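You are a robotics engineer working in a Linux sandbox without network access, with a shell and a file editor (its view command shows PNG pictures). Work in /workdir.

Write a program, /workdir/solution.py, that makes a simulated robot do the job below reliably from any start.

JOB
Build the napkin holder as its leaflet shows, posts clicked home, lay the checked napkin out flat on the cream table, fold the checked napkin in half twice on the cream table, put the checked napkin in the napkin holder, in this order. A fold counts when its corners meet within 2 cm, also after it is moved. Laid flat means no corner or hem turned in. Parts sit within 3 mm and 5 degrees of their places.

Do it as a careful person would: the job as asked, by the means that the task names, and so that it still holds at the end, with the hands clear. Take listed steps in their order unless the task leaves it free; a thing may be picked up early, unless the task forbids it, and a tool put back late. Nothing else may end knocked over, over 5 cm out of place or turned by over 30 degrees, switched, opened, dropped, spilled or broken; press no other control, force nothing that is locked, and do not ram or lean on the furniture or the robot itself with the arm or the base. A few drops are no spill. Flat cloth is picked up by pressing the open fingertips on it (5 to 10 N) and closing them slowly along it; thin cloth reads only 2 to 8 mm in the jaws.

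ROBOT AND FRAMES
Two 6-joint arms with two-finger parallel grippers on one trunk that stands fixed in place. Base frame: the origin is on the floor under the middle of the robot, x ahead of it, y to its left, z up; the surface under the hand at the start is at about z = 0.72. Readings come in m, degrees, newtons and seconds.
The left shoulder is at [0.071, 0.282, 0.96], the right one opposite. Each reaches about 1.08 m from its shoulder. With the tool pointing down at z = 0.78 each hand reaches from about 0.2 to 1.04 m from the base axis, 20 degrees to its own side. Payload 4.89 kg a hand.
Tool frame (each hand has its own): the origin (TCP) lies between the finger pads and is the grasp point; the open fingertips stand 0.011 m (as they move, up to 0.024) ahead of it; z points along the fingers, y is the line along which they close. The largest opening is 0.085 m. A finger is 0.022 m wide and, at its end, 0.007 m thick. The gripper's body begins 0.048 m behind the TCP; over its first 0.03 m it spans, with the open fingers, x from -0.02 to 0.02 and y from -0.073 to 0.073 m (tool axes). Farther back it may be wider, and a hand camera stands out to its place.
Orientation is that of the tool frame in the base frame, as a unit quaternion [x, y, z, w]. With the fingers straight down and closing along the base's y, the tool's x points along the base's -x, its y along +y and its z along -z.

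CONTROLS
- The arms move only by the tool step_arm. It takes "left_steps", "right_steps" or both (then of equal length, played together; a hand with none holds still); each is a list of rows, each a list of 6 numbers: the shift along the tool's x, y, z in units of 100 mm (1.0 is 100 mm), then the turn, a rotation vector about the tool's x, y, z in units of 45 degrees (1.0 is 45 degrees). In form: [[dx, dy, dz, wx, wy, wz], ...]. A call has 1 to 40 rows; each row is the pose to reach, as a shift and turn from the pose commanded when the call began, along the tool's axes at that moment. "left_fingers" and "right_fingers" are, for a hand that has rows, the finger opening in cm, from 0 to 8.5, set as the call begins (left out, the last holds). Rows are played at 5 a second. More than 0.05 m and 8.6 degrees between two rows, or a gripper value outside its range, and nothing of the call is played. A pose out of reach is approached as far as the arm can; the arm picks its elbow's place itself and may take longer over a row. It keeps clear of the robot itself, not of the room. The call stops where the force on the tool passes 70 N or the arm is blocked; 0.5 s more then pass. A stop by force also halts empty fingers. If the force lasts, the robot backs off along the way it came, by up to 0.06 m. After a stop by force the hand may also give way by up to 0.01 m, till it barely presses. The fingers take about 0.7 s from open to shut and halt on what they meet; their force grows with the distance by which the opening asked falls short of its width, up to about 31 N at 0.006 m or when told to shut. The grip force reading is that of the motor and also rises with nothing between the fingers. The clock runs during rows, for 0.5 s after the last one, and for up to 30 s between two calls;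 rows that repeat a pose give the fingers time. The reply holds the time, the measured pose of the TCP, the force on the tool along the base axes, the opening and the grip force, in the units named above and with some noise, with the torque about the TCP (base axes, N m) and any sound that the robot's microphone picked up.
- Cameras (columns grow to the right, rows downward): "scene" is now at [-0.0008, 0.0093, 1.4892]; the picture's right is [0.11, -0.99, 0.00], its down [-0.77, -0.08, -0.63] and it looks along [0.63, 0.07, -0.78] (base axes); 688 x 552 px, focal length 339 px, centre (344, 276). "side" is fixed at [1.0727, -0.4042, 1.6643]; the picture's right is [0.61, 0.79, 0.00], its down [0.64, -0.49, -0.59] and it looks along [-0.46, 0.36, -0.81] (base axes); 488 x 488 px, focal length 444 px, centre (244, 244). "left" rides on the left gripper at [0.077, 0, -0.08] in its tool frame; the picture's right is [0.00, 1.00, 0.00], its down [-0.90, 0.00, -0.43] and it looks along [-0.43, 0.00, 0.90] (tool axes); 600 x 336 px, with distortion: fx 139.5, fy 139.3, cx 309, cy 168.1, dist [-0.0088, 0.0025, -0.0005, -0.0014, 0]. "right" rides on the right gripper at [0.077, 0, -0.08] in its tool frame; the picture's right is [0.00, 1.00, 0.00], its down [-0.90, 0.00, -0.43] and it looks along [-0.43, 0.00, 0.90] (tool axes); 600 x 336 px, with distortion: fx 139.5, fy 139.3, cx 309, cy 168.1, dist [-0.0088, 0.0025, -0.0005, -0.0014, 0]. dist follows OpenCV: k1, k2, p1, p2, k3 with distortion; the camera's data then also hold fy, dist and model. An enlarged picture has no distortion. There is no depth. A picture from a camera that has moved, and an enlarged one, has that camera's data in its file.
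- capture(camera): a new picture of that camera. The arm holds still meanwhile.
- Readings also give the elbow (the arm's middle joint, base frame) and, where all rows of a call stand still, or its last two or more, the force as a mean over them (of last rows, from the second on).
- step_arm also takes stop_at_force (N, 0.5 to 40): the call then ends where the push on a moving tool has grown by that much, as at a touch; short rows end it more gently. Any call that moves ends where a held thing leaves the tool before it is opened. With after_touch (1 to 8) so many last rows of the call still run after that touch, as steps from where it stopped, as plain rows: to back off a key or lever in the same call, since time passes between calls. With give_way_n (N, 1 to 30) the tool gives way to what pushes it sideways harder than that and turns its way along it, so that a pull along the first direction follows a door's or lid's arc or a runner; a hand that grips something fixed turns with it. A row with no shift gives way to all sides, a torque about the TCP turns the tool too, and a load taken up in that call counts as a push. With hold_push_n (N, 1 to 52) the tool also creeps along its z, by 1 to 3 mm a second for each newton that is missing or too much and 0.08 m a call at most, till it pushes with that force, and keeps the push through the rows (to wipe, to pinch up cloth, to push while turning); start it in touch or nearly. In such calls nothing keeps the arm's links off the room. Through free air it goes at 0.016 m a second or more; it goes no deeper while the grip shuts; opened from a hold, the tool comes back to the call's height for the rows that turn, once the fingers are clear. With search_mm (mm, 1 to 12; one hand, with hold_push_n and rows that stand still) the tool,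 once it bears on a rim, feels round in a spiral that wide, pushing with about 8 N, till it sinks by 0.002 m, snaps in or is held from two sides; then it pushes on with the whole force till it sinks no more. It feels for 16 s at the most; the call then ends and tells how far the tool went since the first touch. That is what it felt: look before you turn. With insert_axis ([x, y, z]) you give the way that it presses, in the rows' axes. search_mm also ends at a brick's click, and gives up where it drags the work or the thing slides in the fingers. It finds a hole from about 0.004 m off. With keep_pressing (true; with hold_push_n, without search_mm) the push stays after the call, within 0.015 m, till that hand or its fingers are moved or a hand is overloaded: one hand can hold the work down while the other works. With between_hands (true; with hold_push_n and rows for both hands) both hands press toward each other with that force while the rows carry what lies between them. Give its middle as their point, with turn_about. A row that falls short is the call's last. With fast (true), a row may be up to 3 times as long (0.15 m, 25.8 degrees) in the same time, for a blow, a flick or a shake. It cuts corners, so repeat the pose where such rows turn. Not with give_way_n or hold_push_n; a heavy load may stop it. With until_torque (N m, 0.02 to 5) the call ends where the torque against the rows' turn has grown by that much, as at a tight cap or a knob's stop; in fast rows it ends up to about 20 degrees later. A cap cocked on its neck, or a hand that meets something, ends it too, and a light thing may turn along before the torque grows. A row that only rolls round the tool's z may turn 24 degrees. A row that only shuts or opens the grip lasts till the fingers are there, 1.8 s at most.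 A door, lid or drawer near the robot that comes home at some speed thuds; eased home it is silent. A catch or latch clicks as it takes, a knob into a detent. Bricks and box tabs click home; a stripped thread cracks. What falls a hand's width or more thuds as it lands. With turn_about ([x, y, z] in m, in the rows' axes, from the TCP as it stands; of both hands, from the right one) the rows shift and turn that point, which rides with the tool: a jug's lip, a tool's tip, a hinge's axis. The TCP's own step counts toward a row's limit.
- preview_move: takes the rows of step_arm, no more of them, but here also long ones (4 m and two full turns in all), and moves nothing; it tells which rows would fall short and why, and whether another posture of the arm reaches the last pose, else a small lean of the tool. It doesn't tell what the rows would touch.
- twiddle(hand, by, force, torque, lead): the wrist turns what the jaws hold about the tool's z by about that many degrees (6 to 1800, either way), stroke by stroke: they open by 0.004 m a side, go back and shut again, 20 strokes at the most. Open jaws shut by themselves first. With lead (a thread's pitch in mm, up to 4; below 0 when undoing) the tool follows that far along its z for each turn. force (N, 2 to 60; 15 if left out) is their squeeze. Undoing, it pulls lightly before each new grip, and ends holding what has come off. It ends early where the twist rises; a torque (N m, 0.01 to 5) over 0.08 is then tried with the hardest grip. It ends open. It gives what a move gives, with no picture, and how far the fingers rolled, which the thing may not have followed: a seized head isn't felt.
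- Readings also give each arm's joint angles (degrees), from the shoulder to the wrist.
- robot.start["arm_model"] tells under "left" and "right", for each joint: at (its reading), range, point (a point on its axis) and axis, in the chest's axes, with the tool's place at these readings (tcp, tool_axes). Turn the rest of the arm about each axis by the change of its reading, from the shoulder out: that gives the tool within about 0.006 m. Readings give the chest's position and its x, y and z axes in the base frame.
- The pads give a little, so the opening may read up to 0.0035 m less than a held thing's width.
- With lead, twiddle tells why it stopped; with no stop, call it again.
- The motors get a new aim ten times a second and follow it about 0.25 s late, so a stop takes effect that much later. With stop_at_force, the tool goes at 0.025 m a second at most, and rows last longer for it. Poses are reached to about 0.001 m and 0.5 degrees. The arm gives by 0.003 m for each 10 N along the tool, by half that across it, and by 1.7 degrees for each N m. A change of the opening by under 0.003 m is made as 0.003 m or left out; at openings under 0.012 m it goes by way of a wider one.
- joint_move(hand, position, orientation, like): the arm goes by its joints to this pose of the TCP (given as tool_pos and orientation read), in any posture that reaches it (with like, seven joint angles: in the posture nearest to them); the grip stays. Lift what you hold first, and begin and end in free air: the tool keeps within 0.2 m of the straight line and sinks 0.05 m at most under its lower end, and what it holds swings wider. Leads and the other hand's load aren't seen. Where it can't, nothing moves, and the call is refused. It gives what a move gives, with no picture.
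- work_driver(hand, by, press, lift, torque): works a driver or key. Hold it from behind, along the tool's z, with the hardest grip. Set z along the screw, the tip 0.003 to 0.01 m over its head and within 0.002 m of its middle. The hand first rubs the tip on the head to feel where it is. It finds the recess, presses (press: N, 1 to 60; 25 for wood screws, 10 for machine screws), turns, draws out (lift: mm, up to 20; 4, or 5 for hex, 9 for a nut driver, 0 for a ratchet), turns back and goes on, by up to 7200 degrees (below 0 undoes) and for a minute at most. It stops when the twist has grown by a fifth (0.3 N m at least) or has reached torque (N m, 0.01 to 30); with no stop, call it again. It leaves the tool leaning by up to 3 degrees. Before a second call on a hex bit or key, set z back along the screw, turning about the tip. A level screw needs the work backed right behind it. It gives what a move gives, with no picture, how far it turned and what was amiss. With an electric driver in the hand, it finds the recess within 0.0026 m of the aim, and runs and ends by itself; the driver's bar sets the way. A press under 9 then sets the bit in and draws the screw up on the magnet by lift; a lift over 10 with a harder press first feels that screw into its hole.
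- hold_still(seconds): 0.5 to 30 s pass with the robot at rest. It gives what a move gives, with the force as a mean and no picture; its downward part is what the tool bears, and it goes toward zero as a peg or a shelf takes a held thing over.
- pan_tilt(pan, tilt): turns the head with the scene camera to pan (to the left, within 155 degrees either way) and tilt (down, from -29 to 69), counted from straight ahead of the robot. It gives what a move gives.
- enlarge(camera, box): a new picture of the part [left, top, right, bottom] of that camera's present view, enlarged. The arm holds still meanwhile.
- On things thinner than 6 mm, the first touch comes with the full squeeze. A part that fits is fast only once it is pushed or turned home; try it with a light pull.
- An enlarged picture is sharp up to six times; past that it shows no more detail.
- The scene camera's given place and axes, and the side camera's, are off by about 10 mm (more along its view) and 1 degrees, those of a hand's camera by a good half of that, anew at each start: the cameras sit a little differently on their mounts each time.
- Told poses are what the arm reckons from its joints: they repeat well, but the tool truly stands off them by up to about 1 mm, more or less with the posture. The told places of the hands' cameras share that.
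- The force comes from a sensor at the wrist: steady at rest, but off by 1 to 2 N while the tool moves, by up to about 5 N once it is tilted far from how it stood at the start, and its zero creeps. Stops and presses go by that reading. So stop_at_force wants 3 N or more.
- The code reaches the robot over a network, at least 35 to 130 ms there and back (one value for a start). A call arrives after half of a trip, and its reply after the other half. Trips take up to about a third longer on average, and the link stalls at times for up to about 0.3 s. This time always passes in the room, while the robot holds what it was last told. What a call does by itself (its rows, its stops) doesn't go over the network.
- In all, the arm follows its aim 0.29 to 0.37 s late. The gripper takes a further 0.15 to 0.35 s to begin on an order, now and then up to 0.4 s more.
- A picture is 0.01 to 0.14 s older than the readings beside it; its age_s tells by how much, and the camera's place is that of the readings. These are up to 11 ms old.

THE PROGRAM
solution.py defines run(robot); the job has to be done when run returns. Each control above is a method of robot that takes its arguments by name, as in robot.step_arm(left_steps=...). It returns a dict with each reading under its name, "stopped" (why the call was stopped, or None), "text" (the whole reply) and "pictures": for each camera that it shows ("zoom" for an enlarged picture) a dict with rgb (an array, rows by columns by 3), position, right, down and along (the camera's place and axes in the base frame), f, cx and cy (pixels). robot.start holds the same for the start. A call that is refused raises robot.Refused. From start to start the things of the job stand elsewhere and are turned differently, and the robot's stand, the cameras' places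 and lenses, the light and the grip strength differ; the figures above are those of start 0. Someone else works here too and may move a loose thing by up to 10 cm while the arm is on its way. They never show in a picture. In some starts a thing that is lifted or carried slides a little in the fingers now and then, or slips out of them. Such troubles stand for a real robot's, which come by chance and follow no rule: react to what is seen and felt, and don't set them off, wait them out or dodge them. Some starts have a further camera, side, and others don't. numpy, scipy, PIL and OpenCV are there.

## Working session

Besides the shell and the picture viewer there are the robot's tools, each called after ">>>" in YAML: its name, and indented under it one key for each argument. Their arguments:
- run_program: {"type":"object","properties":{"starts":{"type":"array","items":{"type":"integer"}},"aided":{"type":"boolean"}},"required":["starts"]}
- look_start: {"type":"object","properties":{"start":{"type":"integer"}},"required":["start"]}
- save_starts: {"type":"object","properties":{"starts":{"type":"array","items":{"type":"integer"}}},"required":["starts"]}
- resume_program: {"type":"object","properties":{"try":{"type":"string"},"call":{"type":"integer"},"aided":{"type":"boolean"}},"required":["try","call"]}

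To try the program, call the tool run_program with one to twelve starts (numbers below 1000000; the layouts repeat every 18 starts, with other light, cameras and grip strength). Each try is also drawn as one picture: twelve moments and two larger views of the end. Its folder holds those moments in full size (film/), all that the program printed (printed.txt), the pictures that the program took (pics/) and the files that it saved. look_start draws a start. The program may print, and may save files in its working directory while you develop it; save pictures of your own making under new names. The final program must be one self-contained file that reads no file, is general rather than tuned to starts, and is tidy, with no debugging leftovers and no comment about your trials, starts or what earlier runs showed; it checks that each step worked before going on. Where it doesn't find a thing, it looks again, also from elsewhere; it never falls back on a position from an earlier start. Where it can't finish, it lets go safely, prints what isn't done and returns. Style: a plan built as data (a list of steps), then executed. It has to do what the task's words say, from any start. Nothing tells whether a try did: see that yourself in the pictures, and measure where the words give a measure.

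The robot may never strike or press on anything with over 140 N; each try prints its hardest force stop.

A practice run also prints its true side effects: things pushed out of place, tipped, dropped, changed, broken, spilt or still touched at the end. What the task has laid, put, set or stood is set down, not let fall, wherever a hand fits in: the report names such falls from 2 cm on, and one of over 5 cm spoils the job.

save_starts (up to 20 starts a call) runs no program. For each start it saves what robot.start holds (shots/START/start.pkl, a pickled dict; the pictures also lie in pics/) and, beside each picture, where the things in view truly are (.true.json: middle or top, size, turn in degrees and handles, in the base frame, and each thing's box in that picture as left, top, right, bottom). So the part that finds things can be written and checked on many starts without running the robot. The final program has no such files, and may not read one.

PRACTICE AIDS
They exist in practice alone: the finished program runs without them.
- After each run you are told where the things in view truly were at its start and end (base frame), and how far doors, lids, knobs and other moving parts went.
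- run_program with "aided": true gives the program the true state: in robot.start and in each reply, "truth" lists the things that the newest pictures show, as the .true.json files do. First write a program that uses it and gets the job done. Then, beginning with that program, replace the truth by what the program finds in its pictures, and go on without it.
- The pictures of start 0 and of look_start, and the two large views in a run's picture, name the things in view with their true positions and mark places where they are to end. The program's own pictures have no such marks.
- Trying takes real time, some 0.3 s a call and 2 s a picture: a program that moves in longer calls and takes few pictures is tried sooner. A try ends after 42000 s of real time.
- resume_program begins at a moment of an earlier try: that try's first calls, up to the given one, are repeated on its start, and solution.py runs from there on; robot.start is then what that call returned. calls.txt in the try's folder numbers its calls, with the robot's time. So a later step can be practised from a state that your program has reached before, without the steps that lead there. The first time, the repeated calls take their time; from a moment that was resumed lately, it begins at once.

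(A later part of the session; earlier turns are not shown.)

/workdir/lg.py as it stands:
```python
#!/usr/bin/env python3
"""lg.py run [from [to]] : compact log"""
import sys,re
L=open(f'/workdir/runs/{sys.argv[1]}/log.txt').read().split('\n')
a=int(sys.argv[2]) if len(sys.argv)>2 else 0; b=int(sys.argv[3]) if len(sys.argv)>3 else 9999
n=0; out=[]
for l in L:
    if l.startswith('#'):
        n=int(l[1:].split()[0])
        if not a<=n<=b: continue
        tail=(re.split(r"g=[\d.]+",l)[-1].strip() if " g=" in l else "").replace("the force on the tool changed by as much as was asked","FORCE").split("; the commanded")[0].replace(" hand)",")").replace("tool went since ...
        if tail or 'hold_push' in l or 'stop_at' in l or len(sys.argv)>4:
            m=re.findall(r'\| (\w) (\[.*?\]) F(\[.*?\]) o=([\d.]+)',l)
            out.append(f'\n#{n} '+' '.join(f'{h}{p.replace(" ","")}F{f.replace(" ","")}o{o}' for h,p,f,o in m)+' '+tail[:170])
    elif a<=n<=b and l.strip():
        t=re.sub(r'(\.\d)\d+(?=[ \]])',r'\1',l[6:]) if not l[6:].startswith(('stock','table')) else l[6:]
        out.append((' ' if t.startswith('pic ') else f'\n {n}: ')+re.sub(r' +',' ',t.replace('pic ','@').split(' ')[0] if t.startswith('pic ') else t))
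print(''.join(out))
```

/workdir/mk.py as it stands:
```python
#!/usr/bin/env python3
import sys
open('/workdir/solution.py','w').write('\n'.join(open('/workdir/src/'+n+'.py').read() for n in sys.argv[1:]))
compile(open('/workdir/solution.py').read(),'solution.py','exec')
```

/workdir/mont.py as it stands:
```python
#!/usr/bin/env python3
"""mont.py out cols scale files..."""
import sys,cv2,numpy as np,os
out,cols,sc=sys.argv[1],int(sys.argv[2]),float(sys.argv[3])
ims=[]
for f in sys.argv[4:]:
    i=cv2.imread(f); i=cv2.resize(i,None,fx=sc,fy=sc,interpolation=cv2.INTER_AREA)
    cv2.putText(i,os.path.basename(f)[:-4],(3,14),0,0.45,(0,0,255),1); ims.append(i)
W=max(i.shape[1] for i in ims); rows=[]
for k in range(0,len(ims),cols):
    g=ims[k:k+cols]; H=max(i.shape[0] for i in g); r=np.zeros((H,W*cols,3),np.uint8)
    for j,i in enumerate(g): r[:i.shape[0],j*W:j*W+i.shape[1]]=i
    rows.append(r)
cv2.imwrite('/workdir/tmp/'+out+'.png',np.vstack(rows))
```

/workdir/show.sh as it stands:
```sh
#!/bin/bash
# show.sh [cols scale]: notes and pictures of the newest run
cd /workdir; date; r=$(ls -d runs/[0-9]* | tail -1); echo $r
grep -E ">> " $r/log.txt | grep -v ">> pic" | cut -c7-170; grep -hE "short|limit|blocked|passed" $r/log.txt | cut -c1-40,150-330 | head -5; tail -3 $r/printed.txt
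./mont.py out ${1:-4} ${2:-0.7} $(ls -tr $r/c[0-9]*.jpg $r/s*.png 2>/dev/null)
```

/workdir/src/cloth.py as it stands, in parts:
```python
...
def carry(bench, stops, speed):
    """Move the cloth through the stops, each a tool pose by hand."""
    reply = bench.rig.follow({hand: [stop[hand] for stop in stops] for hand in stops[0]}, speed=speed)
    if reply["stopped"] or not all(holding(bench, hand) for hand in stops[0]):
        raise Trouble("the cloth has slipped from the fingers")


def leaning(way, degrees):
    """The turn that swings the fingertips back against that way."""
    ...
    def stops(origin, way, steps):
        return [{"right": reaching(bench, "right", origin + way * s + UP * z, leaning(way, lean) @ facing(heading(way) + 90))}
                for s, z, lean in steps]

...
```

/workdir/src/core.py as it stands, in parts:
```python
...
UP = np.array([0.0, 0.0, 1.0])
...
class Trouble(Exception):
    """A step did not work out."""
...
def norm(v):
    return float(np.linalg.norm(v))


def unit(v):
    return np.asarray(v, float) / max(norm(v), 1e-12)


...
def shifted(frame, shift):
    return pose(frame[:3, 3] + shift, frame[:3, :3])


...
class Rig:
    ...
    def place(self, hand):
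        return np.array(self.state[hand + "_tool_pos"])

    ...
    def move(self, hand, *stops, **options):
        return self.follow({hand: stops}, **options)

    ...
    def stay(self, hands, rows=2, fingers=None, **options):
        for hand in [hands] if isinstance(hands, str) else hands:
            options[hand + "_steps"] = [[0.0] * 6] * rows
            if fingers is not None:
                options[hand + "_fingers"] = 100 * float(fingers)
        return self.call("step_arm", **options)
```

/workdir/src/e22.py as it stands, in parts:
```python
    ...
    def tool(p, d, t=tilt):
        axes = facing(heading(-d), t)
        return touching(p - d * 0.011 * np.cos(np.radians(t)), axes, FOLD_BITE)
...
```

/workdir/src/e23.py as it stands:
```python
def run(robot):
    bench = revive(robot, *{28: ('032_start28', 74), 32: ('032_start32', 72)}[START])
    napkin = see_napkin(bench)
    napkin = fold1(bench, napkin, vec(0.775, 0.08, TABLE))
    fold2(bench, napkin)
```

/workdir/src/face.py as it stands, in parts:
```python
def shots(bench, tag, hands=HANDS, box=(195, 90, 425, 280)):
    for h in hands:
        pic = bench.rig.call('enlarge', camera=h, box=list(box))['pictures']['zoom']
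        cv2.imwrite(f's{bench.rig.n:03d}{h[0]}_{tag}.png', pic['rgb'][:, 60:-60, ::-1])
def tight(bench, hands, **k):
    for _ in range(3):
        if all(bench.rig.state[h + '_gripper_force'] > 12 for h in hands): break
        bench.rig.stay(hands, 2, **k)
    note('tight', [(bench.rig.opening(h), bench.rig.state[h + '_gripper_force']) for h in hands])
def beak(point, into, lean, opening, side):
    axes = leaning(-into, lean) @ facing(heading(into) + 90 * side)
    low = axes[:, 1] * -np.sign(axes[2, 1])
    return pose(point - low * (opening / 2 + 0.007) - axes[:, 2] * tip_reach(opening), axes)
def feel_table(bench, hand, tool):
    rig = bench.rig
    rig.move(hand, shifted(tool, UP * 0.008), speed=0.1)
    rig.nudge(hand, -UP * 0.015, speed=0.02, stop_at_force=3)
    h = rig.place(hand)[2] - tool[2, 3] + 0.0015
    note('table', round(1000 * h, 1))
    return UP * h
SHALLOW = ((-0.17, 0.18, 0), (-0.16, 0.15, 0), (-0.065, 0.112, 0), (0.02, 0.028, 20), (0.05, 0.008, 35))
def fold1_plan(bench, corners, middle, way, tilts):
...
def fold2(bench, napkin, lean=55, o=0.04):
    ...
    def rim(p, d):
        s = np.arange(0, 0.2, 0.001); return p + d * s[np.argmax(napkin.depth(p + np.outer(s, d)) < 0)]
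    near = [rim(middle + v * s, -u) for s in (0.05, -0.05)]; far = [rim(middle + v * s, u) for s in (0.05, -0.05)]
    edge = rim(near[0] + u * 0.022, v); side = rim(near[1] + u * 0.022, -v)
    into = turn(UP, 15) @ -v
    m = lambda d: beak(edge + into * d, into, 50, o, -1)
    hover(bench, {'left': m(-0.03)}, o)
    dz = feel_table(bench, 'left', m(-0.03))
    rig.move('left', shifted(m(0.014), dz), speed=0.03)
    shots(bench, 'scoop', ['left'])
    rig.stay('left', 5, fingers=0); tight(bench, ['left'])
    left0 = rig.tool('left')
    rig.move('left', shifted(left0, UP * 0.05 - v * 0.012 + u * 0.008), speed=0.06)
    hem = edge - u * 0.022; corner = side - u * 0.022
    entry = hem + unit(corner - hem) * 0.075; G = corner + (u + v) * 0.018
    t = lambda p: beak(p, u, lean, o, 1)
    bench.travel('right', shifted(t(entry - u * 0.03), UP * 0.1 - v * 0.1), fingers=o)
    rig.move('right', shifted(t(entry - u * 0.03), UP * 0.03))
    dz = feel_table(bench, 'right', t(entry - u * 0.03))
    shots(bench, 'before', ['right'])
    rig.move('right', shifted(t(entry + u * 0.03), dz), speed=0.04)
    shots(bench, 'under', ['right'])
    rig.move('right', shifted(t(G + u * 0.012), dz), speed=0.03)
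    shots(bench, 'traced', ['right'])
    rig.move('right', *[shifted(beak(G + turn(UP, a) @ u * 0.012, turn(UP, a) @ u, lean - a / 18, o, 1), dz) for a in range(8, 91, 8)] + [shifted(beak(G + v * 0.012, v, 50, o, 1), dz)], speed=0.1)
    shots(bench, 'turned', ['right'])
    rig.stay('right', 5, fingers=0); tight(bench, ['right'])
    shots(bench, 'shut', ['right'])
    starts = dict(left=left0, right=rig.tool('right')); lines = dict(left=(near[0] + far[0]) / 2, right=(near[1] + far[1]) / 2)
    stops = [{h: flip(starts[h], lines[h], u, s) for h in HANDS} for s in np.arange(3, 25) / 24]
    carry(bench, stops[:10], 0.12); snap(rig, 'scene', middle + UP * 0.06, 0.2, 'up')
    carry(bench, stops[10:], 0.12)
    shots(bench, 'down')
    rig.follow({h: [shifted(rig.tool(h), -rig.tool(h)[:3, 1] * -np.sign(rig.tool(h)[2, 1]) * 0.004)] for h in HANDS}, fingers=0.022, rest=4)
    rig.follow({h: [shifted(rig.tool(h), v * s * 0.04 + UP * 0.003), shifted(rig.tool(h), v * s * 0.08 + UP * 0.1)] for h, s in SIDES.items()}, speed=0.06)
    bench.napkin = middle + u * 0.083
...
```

View /workdir/tmp/out.png

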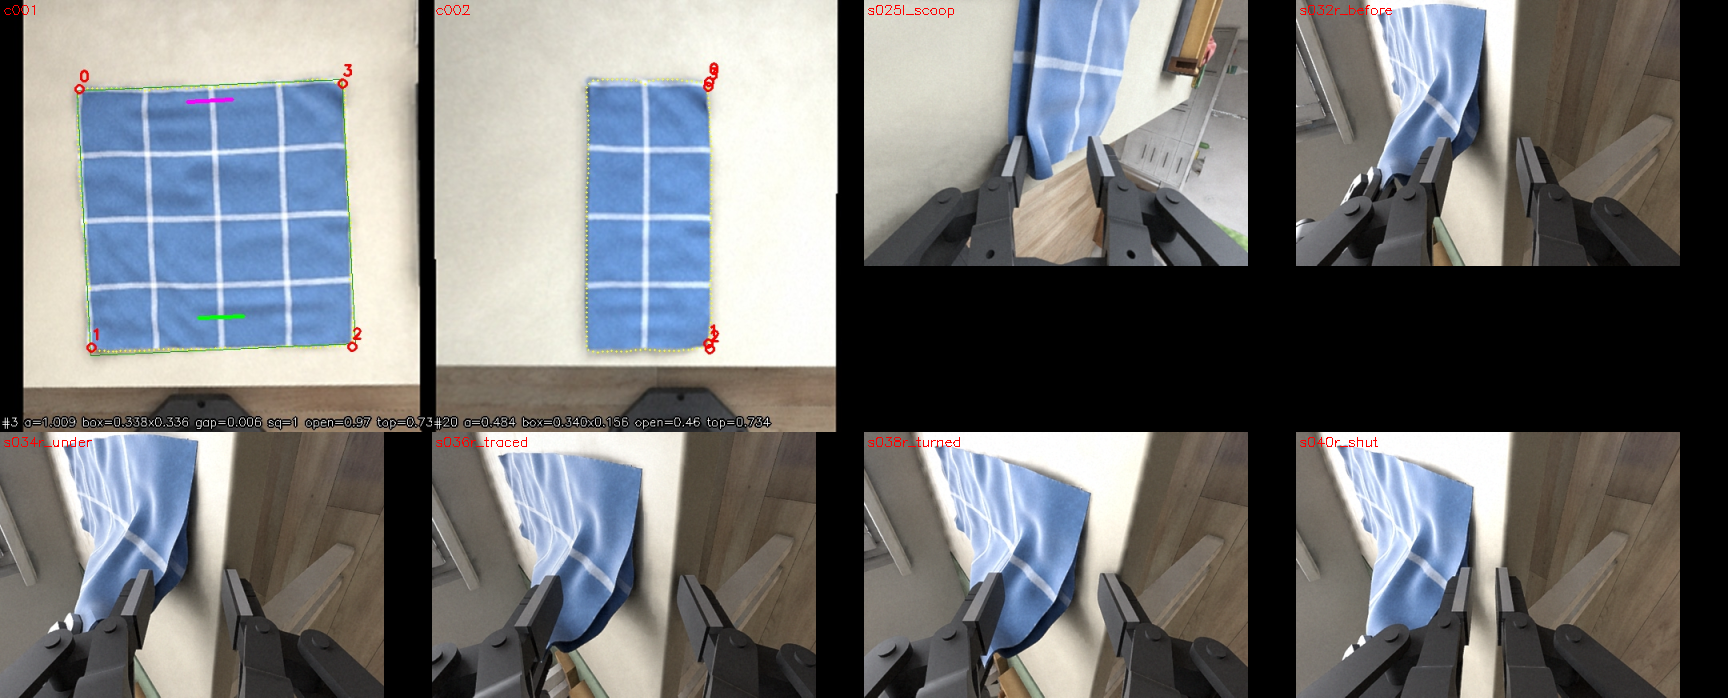

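```bash
cd /workdir && ./mont.py out 2 2.0 runs/043_start28/s032r_before.png runs/043_start28/s036r_traced.png; ./lg.py 043_start28 27 43 2>/dev/null | cut -c1-190
```

```text
#31 r[0.5727,0.0711,0.7487]F[1.1,0.9,0.0]o0.04 
 31: table -5.0
#33 r[0.5831,0.0718,0.7498]F[-11.7,0.8,-1.5]o0.0424 stops so far: 1, the hardest at 78 N / stopped in row 7 (right): the force on the tool passed its limit at 78 N (the readings are from aft
#35 r[0.5924,0.056,0.7552]F[-0.1,1.2,-0.5]o0.0688 stops so far: 2, the hardest at 78 N / stopped in row 9 (right): the force on the tool passed its limit at 73 N (the readings are from after
#37 r[0.5978,0.0428,0.7587]F[0.3,0.8,2.2]o0.0589 stops so far: 3, the hardest at 78 N / stopped in row 4 (right): the force on the tool passed its limit at 76 N (the readings are from after 
#39 r[0.5756,0.0435,0.7454]F[-53.9,-3.2,-23.4]o0.0136 stops so far: 3, the hardest at 78 N
 39: tight [(0.0136, 28.0)]
#41 l[0.778,0.1333,0.8731]F[-0.2,0.6,0.1]o0.0016 r[0.7886,0.0353,0.8912]F[-0.7,-1.8,-0.2]o0.0 stops so far: 3, the hardest at 78 N
```

View /workdir/tmp/out.png

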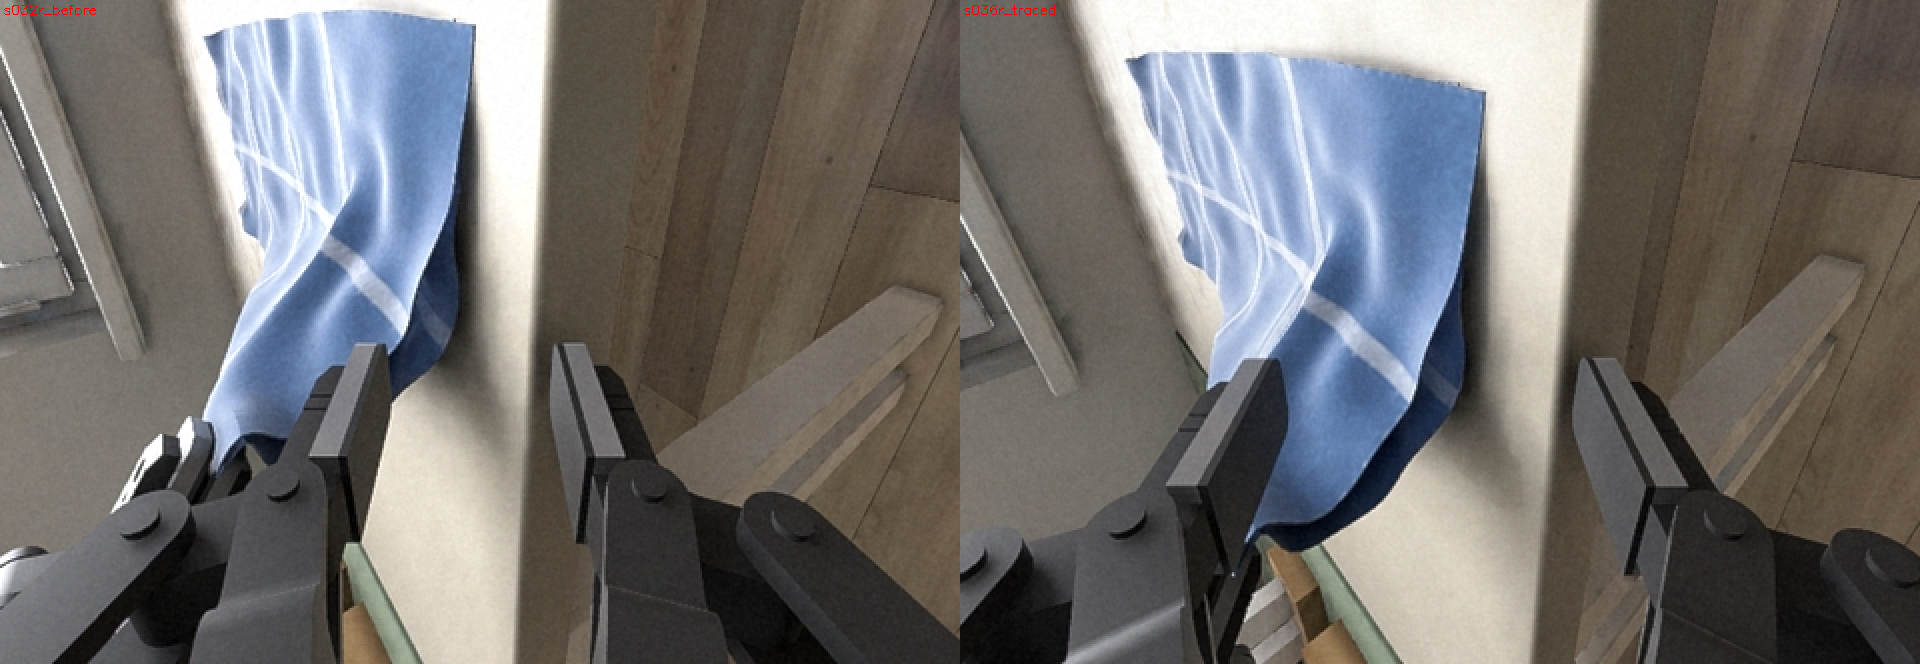

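```bash
cd /workdir && python3 - <<'EOF'
s=open('src/face.py').read()
a=s.index("def feel_table"); b=s.index("SHALLOW =")
s=s[:a]+'''def feel_table(bench, hand, tool):
    rig = bench.rig
    rig.move(hand, shifted(tool, UP * 0.012), speed=0.1)
    rig.move(hand, shifted(tool, UP * 0.002), speed=0.02, stop_at_force=5)
    return UP * 0.002
'''+s[b:]
s=s.replace("dz), speed=0.04)","dz), speed=0.04, stop_at_force=6)").replace("dz), speed=0.03)","dz), speed=0.03, stop_at_force=6)")
s=s.replace("UP * 0.05 - v * 0.012 + u * 0.008","UP * 0.05 - v * 0.02 + u * 0.005")
open('src/face.py','w').write(s)
EOF
sed -i 's/vec(0.775, 0.08, TABLE)/vec(0.785, 0.08, TABLE)/' src/e23.py; ./mk.py core eye fit find outline bench build cloth dev rs face e23
```

```text
(no output)
```

>>> resume_program:
  try: "032_start28"
  call: 514
  aided: true

```text
start 28: the program ran to its end; ended at 1255 s after 65 calls; force stops 0; side effects: none; picture: runs/044_start28/film.png
truly, at the start (base frame, m): oak slat middle [0.68, -0.293, 0.736], turned -88.0 degrees; oak slat middle [0.626, -0.261, 0.736], turned -96.0 degrees; oak slat middle [0.819, -0.468, 0.736], turned -6.0 degrees; oak slat middle [0.829, -0.65, 0.736], turned -43.0 degrees; grooved post middle [0.691, -0.556, 0.735], turned -12.0 degrees; grooved post middle [0.809, -0.534, 0.735], turned -86.0 degrees; grooved post middle [0.64, -0.457, 0.735], turned 176.0 degrees; grooved post middle [0.655, -0.703, 0.735], turned 157.0 degrees; checked napkin middle [0.83, 0.104, 0.741], its own corners [[0.788, 0.104, 0.735], [0.884, 0.021, 0.722], [0.775, 0.104, 0.765], [0.743, 0.212, 0.721]], 16% lying open; cream table top [0.935, -0.62, 0.72], turned -90.0 degrees; napkin holder top [0.84, -0.305, 0.732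], turned -90.0 degrees
truly, at the end (base frame, m): oak slat middle [0.839, -0.499, 0.76], turned 1.0 degrees; oak slat middle [0.837, -0.278, 0.76], turned 1.0 degrees; oak slat middle [0.948, -0.386, 0.76], turned -89.0 degrees; oak slat middle [0.729, -0.389, 0.76], turned -89.0 degrees; grooved post middle [0.73, -0.5, 0.756], turned -89.0 degrees; grooved post middle [0.95, -0.497, 0.756], turned -179.0 degrees; grooved post middle [0.948, -0.277, 0.756], turned -179.0 degrees; grooved post middle [0.728, -0.28, 0.756], turned 90.0 degrees; checked napkin middle [0.818, -0.085, 0.733], its own corners [[0.862, -0.104, 0.726], [0.685, -0.093, 0.726], [0.909, -0.162, 0.725], [0.761, -0.152, 0.721]], 25% lying open; cream table top [0.935, -0.62, 0.72], turned -90.0 degrees; napkin holder top [0.839, -0.388, 0.732], turned -89.0 degrees
```

```bash
cd /workdir && ./show.sh 4 0.9
```

```text
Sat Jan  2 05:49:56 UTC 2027
runs/044_start28
cloth 1 #3 a=1.008 box=0.338x0.335 gap=0.006 sq=1 open=0.97 top=0.738  d=[323, 326, 329, 329, 469, 456] z=[9, 18, 1, 1]
fold [('l', [0.937, -0.001], 3, 28), ('r', [0.667, -0.016], 3, 26)]
pinch [0.0024, 0.0024]
tight [(0.0024, 11.0), (0.0024, 27.9)]
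cloth 2 #23 a=0.292 box=0.332x0.122 open=0.29 top=0.761 CUT d=[281, 40, 275, 88, 319, 243] z=[5, 1, 1, 1]
cloth 3 #26 a=0.292 box=0.337x0.120 open=0.29 top=0.761  d=[281, 40, 275, 88, 319, 243] z=[5, 1, 1, 1]
tight [(0.0016, 27.8)]
tight [(0.0029, 9.4)]
cloth 4 #63 a=0.252 box=0.237x0.171 open=0.25 top=0.762  d=[177, 234, 148, 112, 75, 96] z=[6, 6, 5, 1]
#17 t=1144.1 real=100 step_arm {'left_st0892, 0.9229] F[1.9, 1.1, -0.2] o=0.0024 g=27.2 left hand out of reach, approached as far as the arm can: row 5 (row 5: joint 3 at its end (1 is at the shoulder); short by 0.01 m an
```

View /workdir/tmp/out.png

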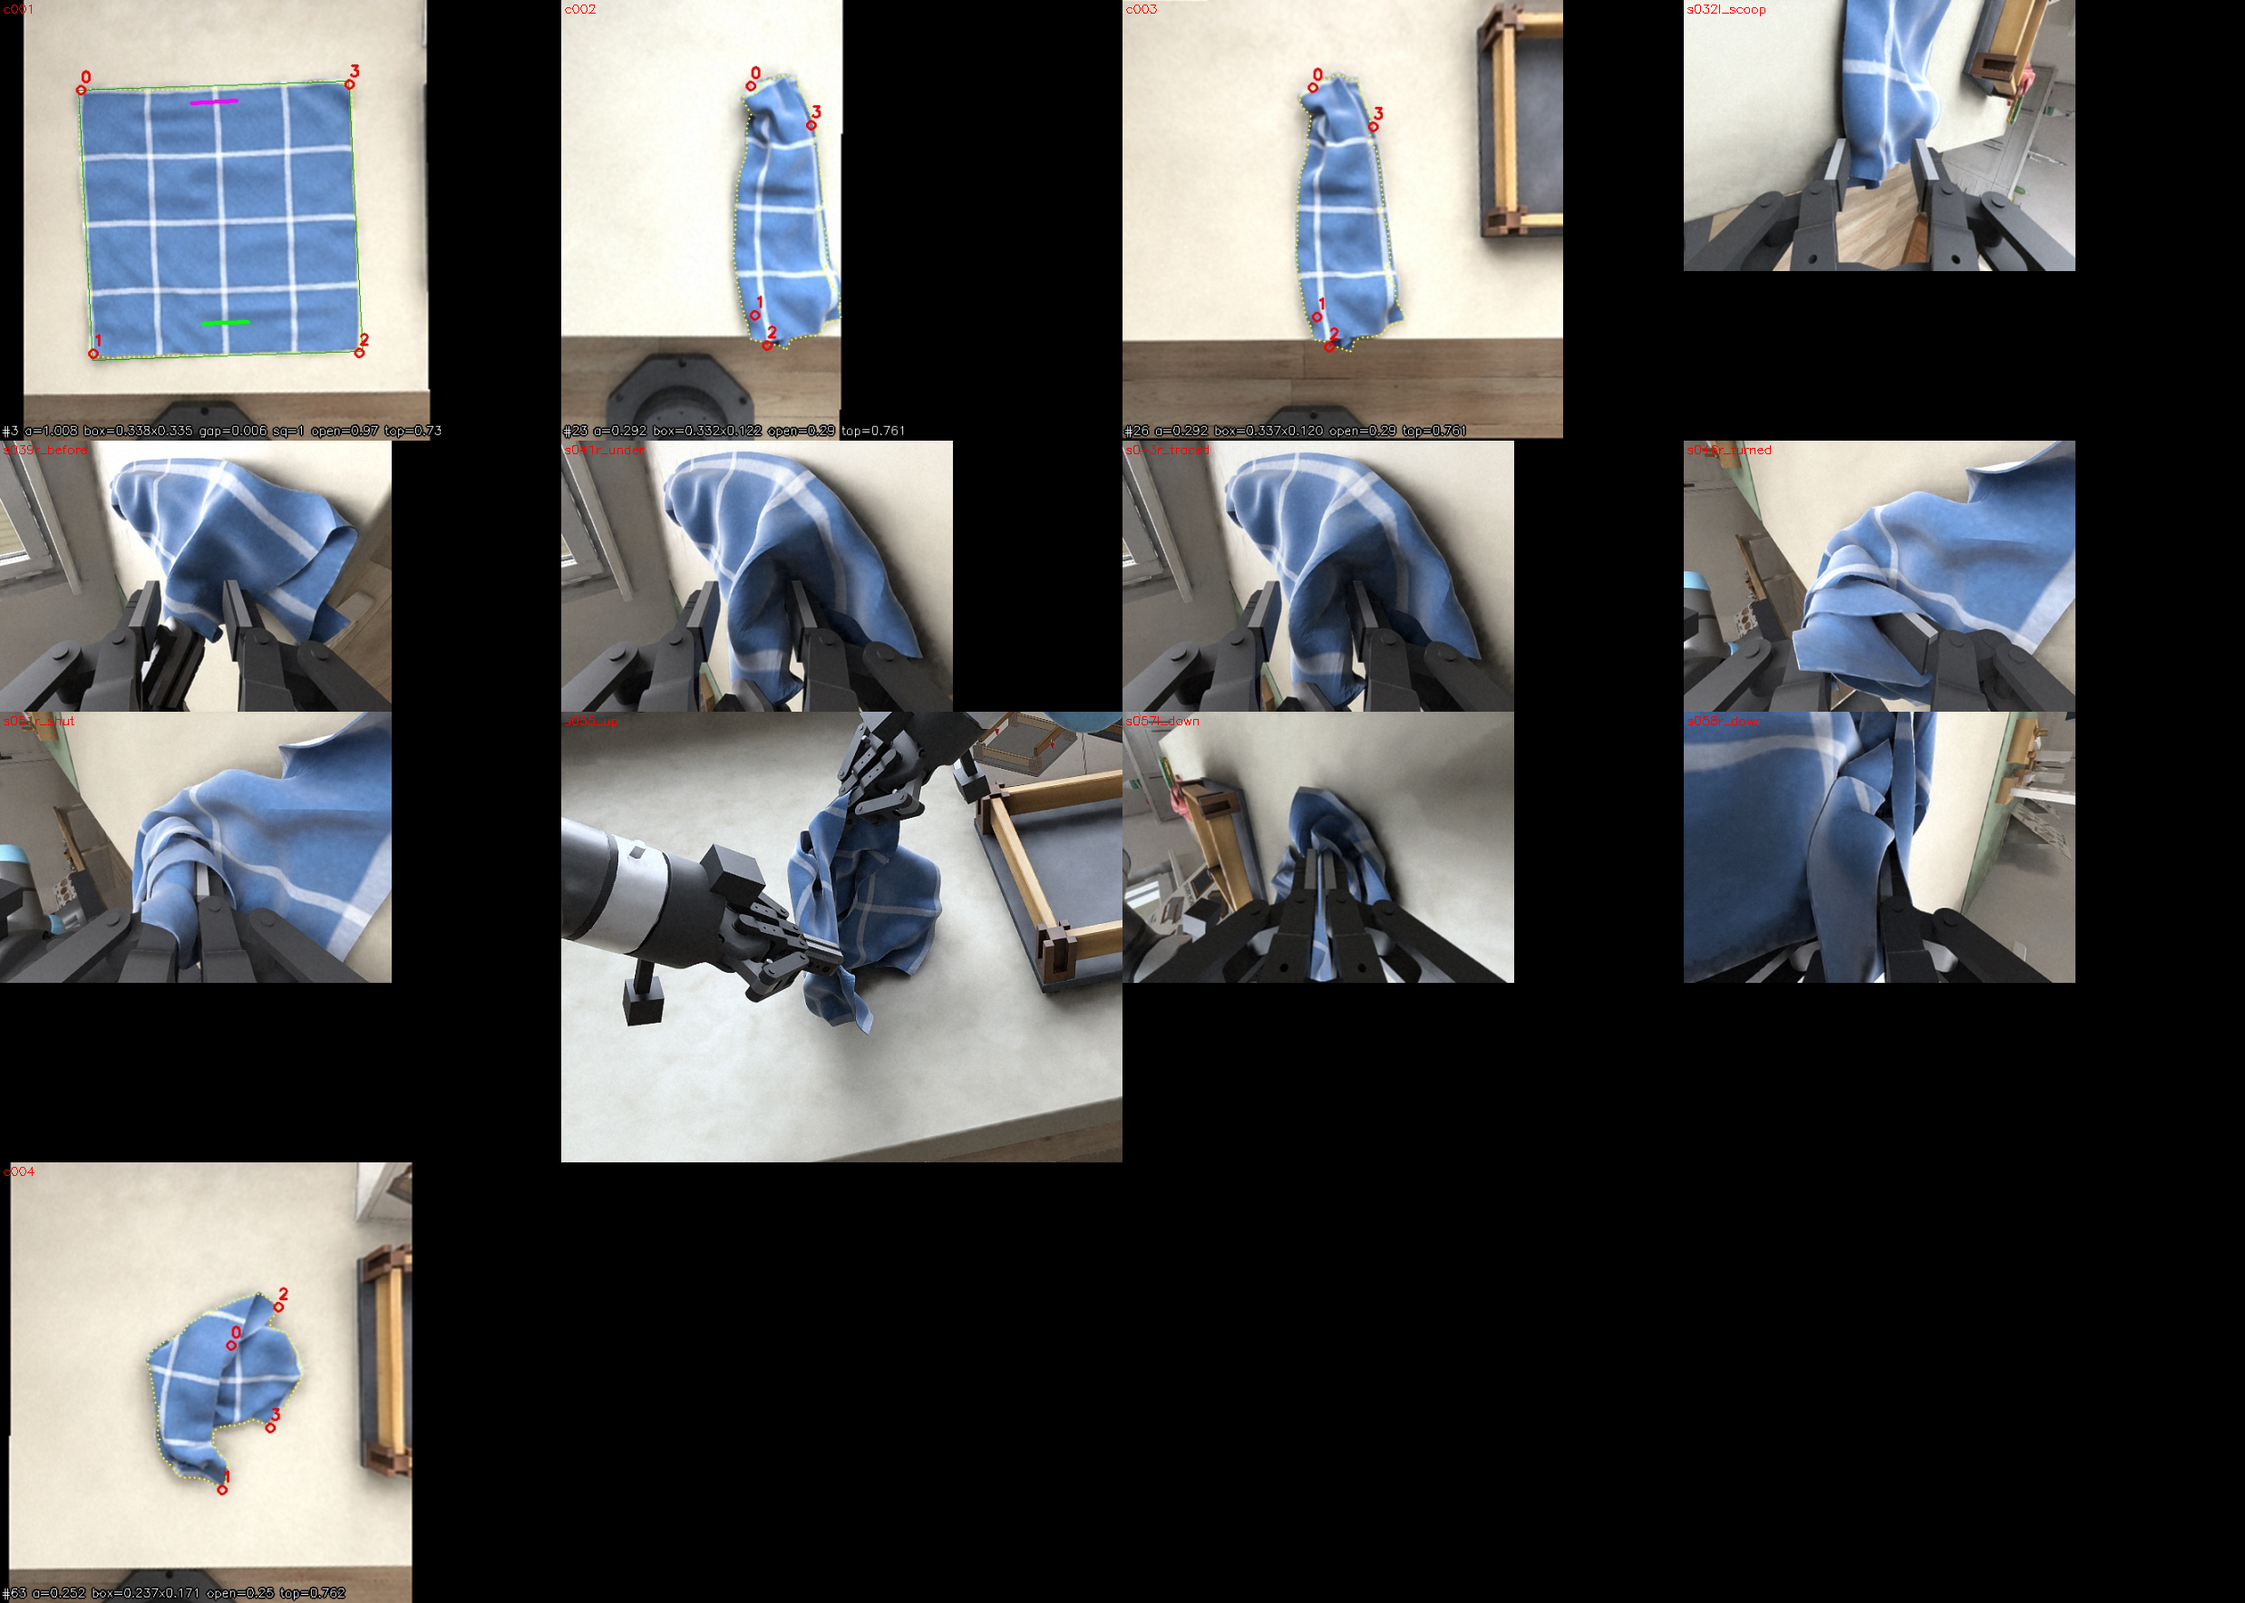

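```bash
cd /workdir; sed -i 's/vec(0.785, 0.08, TABLE)/vec(0.775, 0.10, TABLE)/' src/e23.py; python3 - <<'EOF'
s=open('/workdir/src/cloth.py').read()
s=s.replace("""        raise Trouble("the cloth has slipped from the fingers")
""","""        raise Trouble("the cloth has slipped from the fingers")
    if any(norm(bench.rig.place(hand) - tool[:3, 3]) > 0.012 for hand, tool in stops[-1].items()):
        raise Trouble("the hands did not get there with the cloth")
""")
open('/workdir/src/cloth.py','w').write(s)
EOF
./mk.py core eye fit find outline bench build cloth dev rs face e23
```

```text
(no output)
```

>>> resume_program:
  try: "032_start28"
  call: 514
  aided: true

```text
start 28: the program crashed; ended at 1196 s after 43 calls; force stops 0; side effects: nh napkin is still touched; picture: runs/045_start28/film.png
truly, at the start (base frame, m): oak slat middle [0.68, -0.293, 0.736], turned -88.0 degrees; oak slat middle [0.626, -0.261, 0.736], turned -96.0 degrees; oak slat middle [0.819, -0.468, 0.736], turned -6.0 degrees; oak slat middle [0.829, -0.65, 0.736], turned -43.0 degrees; grooved post middle [0.691, -0.556, 0.735], turned -12.0 degrees; grooved post middle [0.809, -0.534, 0.735], turned -86.0 degrees; grooved post middle [0.64, -0.457, 0.735], turned 176.0 degrees; grooved post middle [0.655, -0.703, 0.735], turned 157.0 degrees; checked napkin middle [0.83, 0.104, 0.741], its own corners [[0.788, 0.104, 0.735], [0.884, 0.021, 0.722], [0.775, 0.104, 0.765], [0.743, 0.212, 0.721]], 16% lying open; cream table top [0.935, -0.62, 0.72], turned -90.0 degrees; napkin holder top [0.84, -0.305, 0.732], turned -90.0 degrees
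truly, at the end (base frame, m): oak slat middle [0.839, -0.499, 0.76], turned 1.0 degrees; oak slat middle [0.837, -0.278, 0.76], turned 1.0 degrees; oak slat middle [0.948, -0.386, 0.76], turned -89.0 degrees; oak slat middle [0.729, -0.389, 0.76], turned -89.0 degrees; grooved post middle [0.73, -0.5, 0.756], turned -89.0 degrees; grooved post middle [0.95, -0.497, 0.756], turned -179.0 degrees; grooved post middle [0.948, -0.277, 0.756], turned -179.0 degrees; grooved post middle [0.728, -0.28, 0.756], turned 90.0 degrees; checked napkin middle [0.805, 0.095, 0.75], its own corners [[0.941, 0.015, 0.721], [0.657, 0.107, 0.742], [0.721, 0.068, 0.789], [0.926, 0.013, 0.722]], 32% lying open; cream table top [0.935, -0.62, 0.72], turned -90.0 degrees; napkin holder top [0.839, -0.388, 0.732], turned -89.0 degrees; shutter rail middle [0.875, 0.51, 0.816], turned -90.0 degrees; brass hinge middle [0.722, 0.51, 0.769], turned -90.0 degrees; fittings block middle [0.75, 0.55, 0.74], turned -90.0 degrees; rail block middle [0.875, 0.55, 0.733], turned -90.0 degrees
Traceback (most recent call last):
  File "solution.py", line 2183, in run
    fold2(bench, napkin)
    ~~~~~^^^^^^^^^^^^^^^
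  File "solution.py", line 2171, in fold2
    carry(bench, stops[:10], 0.12); snap(rig, 'scene', middle + UP * 0.06, 0.2, 'up')
    ~~~~~^^^^^^^^^^^^^^^^^^^^^^^^^
  File "solution.py", line 1661, in carry
    raise Trouble("the cloth has slipped from the fingers")
<run_path>.Trouble: the cloth has slipped from the fingers
```

```bash
cd /workdir && ./show.sh 4 0.75
```

```text
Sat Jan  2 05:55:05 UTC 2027
runs/045_start28
cloth 1 #3 a=1.008 box=0.338x0.335 gap=0.006 sq=1 open=0.97 top=0.738  d=[323, 326, 329, 329, 469, 456] z=[9, 18, 1, 1]
fold [('l', [0.937, -0.001], 3, 28), ('r', [0.667, -0.016], 3, 26)]
pinch [0.0024, 0.0019]
tight [(0.0024, 28.5), (0.0019, 27.3)]
cloth 2 #20 a=0.477 box=0.340x0.157 open=0.48 top=0.748  d=[328, 10, 329, 8, 337, 320] z=[1, 2, 1, 2]
tight [(0.0019, 27.5)]
tight [(0.0, 22.7)]
  File "solution.py", line 1661, in carry
    raise Trouble("the cloth has slipped from the fingers")
<run_path>.Trouble: the cloth has slipped from the fingers
```

View /workdir/tmp/out.png

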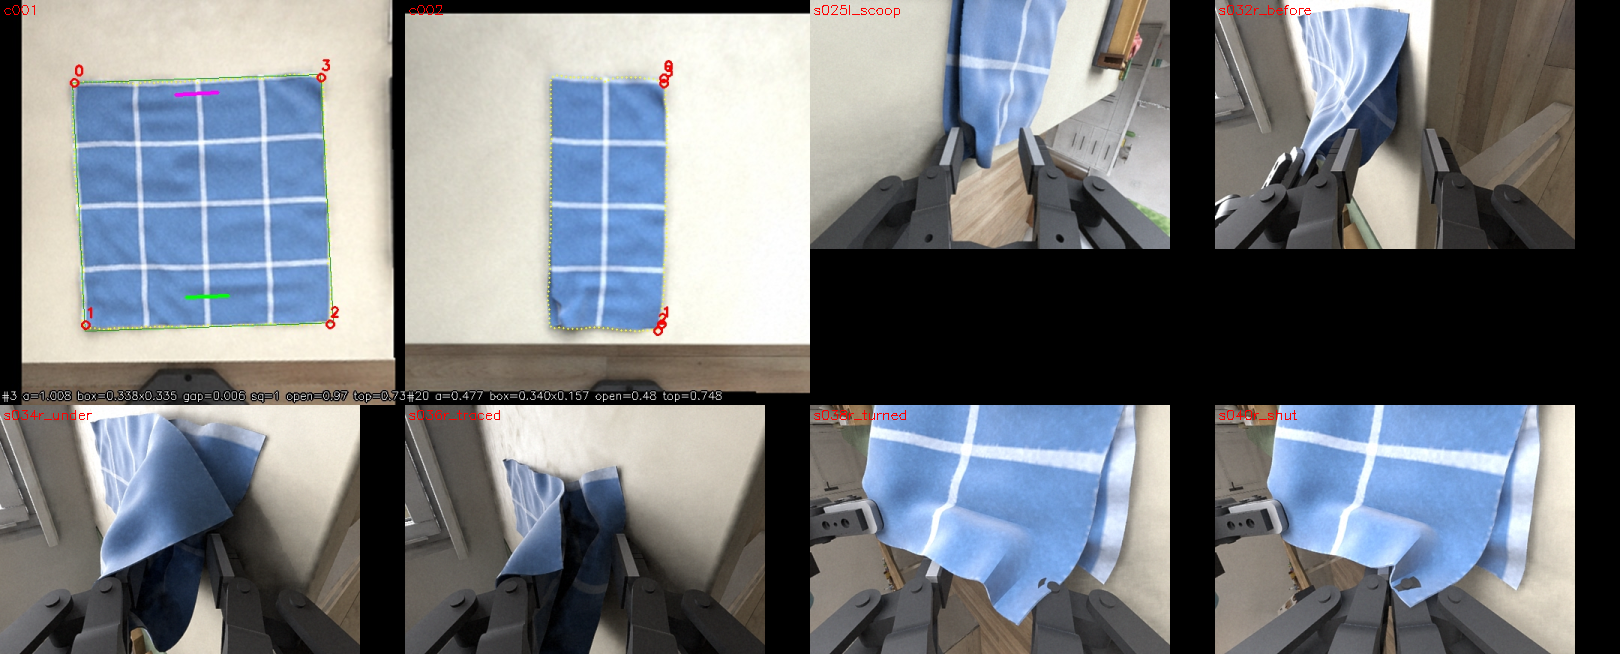

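```bash
cd /workdir && python3 - <<'EOF'
s=open('src/face.py').read()
s=s.replace("UP * 0.05 - v * 0.02 + u * 0.005","UP * 0.032 + v * 0.004")
s=s.replace("unit(corner - hem) * 0.075","unit(corner - hem) * 0.043")
s=s.replace("t = lambda p: beak(p, u, lean, o, 1)","o = 0.055; t = lambda p: beak(p, u, lean, o, 1)")
s=s.replace("""    rig.move('right', shifted(t(G + u * 0.012), dz), speed=0.03, stop_at_force=6)
""","""    rig.move('right', shifted(t((G + u * 0.012 + entry + u * 0.03) / 2), dz), speed=0.03, stop_at_force=6)
    shots(bench, 'half', ['right'])
    rig.move('right', shifted(t(G + u * 0.012), dz), speed=0.03, stop_at_force=6)
""")
s=s.replace("""    rig.stay('right', 5, fingers=0); tight(bench, ['right'])
""","""    rig.stay('right', 3, fingers=0.03); rig.move('right', shifted(beak(G + v * 0.012, v, 50, 0.03, 1), dz), speed=0.05)
    rig.stay('right', 5, fingers=0); tight(bench, ['right'])
""")
s=s.replace("t(entry - u * 0.03)","t(entry - u * 0.045)")
open('src/face.py','w').write(s)
EOF
./mk.py core eye fit find outline bench build cloth dev rs face e23
```

```text
(no output)
```

>>> resume_program:
  try: "032_start28"
  call: 514
  aided: true

```text
start 28: the program crashed; ended at 1201 s after 47 calls; force stops 0; side effects: nh napkin is still touched; picture: runs/046_start28/film.png
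truly, at the start (base frame, m): oak slat middle [0.68, -0.293, 0.736], turned -88.0 degrees; oak slat middle [0.626, -0.261, 0.736], turned -96.0 degrees; oak slat middle [0.819, -0.468, 0.736], turned -6.0 degrees; oak slat middle [0.829, -0.65, 0.736], turned -43.0 degrees; grooved post middle [0.691, -0.556, 0.735], turned -12.0 degrees; grooved post middle [0.809, -0.534, 0.735], turned -86.0 degrees; grooved post middle [0.64, -0.457, 0.735], turned 176.0 degrees; grooved post middle [0.655, -0.703, 0.735], turned 157.0 degrees; checked napkin middle [0.83, 0.104, 0.741], its own corners [[0.788, 0.104, 0.735], [0.884, 0.021, 0.722], [0.775, 0.104, 0.765], [0.743, 0.212, 0.721]], 16% lying open; cream table top [0.935, -0.62, 0.72], turned -90.0 degrees; napkin holder top [0.84, -0.305, 0.732], turned -90.0 degrees
truly, at the end (base frame, m): oak slat middle [0.839, -0.499, 0.76], turned 1.0 degrees; oak slat middle [0.837, -0.278, 0.76], turned 1.0 degrees; oak slat middle [0.948, -0.386, 0.76], turned -89.0 degrees; oak slat middle [0.729, -0.389, 0.76], turned -89.0 degrees; grooved post middle [0.73, -0.5, 0.756], turned -89.0 degrees; grooved post middle [0.95, -0.497, 0.756], turned -179.0 degrees; grooved post middle [0.948, -0.277, 0.756], turned -179.0 degrees; grooved post middle [0.728, -0.28, 0.756], turned 90.0 degrees; checked napkin middle [0.796, 0.083, 0.738], its own corners [[0.943, 0.01, 0.721], [0.618, 0.019, 0.723], [0.776, -0.005, 0.855], [0.934, 0.01, 0.722]], 43% lying open; cream table top [0.935, -0.62, 0.72], turned -90.0 degrees; napkin holder top [0.839, -0.388, 0.732], turned -89.0 degrees; shutter rail middle [0.875, 0.51, 0.816], turned -90.0 degrees; brass hinge middle [0.722, 0.51, 0.769], turned -90.0 degrees; fittings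 block middle [0.75, 0.55, 0.74], turned -90.0 degrees; rail block middle [0.875, 0.55, 0.733], turned -90.0 degrees
Traceback (most recent call last):
  File "solution.py", line 2186, in run
    fold2(bench, napkin)
    ~~~~~^^^^^^^^^^^^^^^
  File "solution.py", line 2174, in fold2
    carry(bench, stops[:10], 0.12); snap(rig, 'scene', middle + UP * 0.06, 0.2, 'up')
    ~~~~~^^^^^^^^^^^^^^^^^^^^^^^^^
  File "solution.py", line 1661, in carry
    raise Trouble("the cloth has slipped from the fingers")
<run_path>.Trouble: the cloth has slipped from the fingers
```

```bash
cd /workdir && ./show.sh 4 0.85
```

```text
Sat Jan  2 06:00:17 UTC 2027
runs/046_start28
cloth 1 #3 a=1.010 box=0.338x0.336 gap=0.006 sq=1 open=0.97 top=0.738  d=[323, 326, 329, 329, 469, 456] z=[9, 18, 1, 1]
fold [('l', [0.937, -0.001], 3, 28), ('r', [0.667, -0.016], 3, 26)]
pinch [0.0019, 0.0024]
tight [(0.0019, 27.9), (0.0024, 28.2)]
cloth 2 #20 a=0.505 box=0.339x0.170 open=0.49 top=0.74  d=[326, 12, 329, 9, 338, 317] z=[1, 1, 1, 2]
tight [(0.0, 20.4)]
tight [(0.0016, 27.9)]
  File "solution.py", line 1661, in carry
    raise Trouble("the cloth has slipped from the fingers")
<run_path>.Trouble: the cloth has slipped from the fingers
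```

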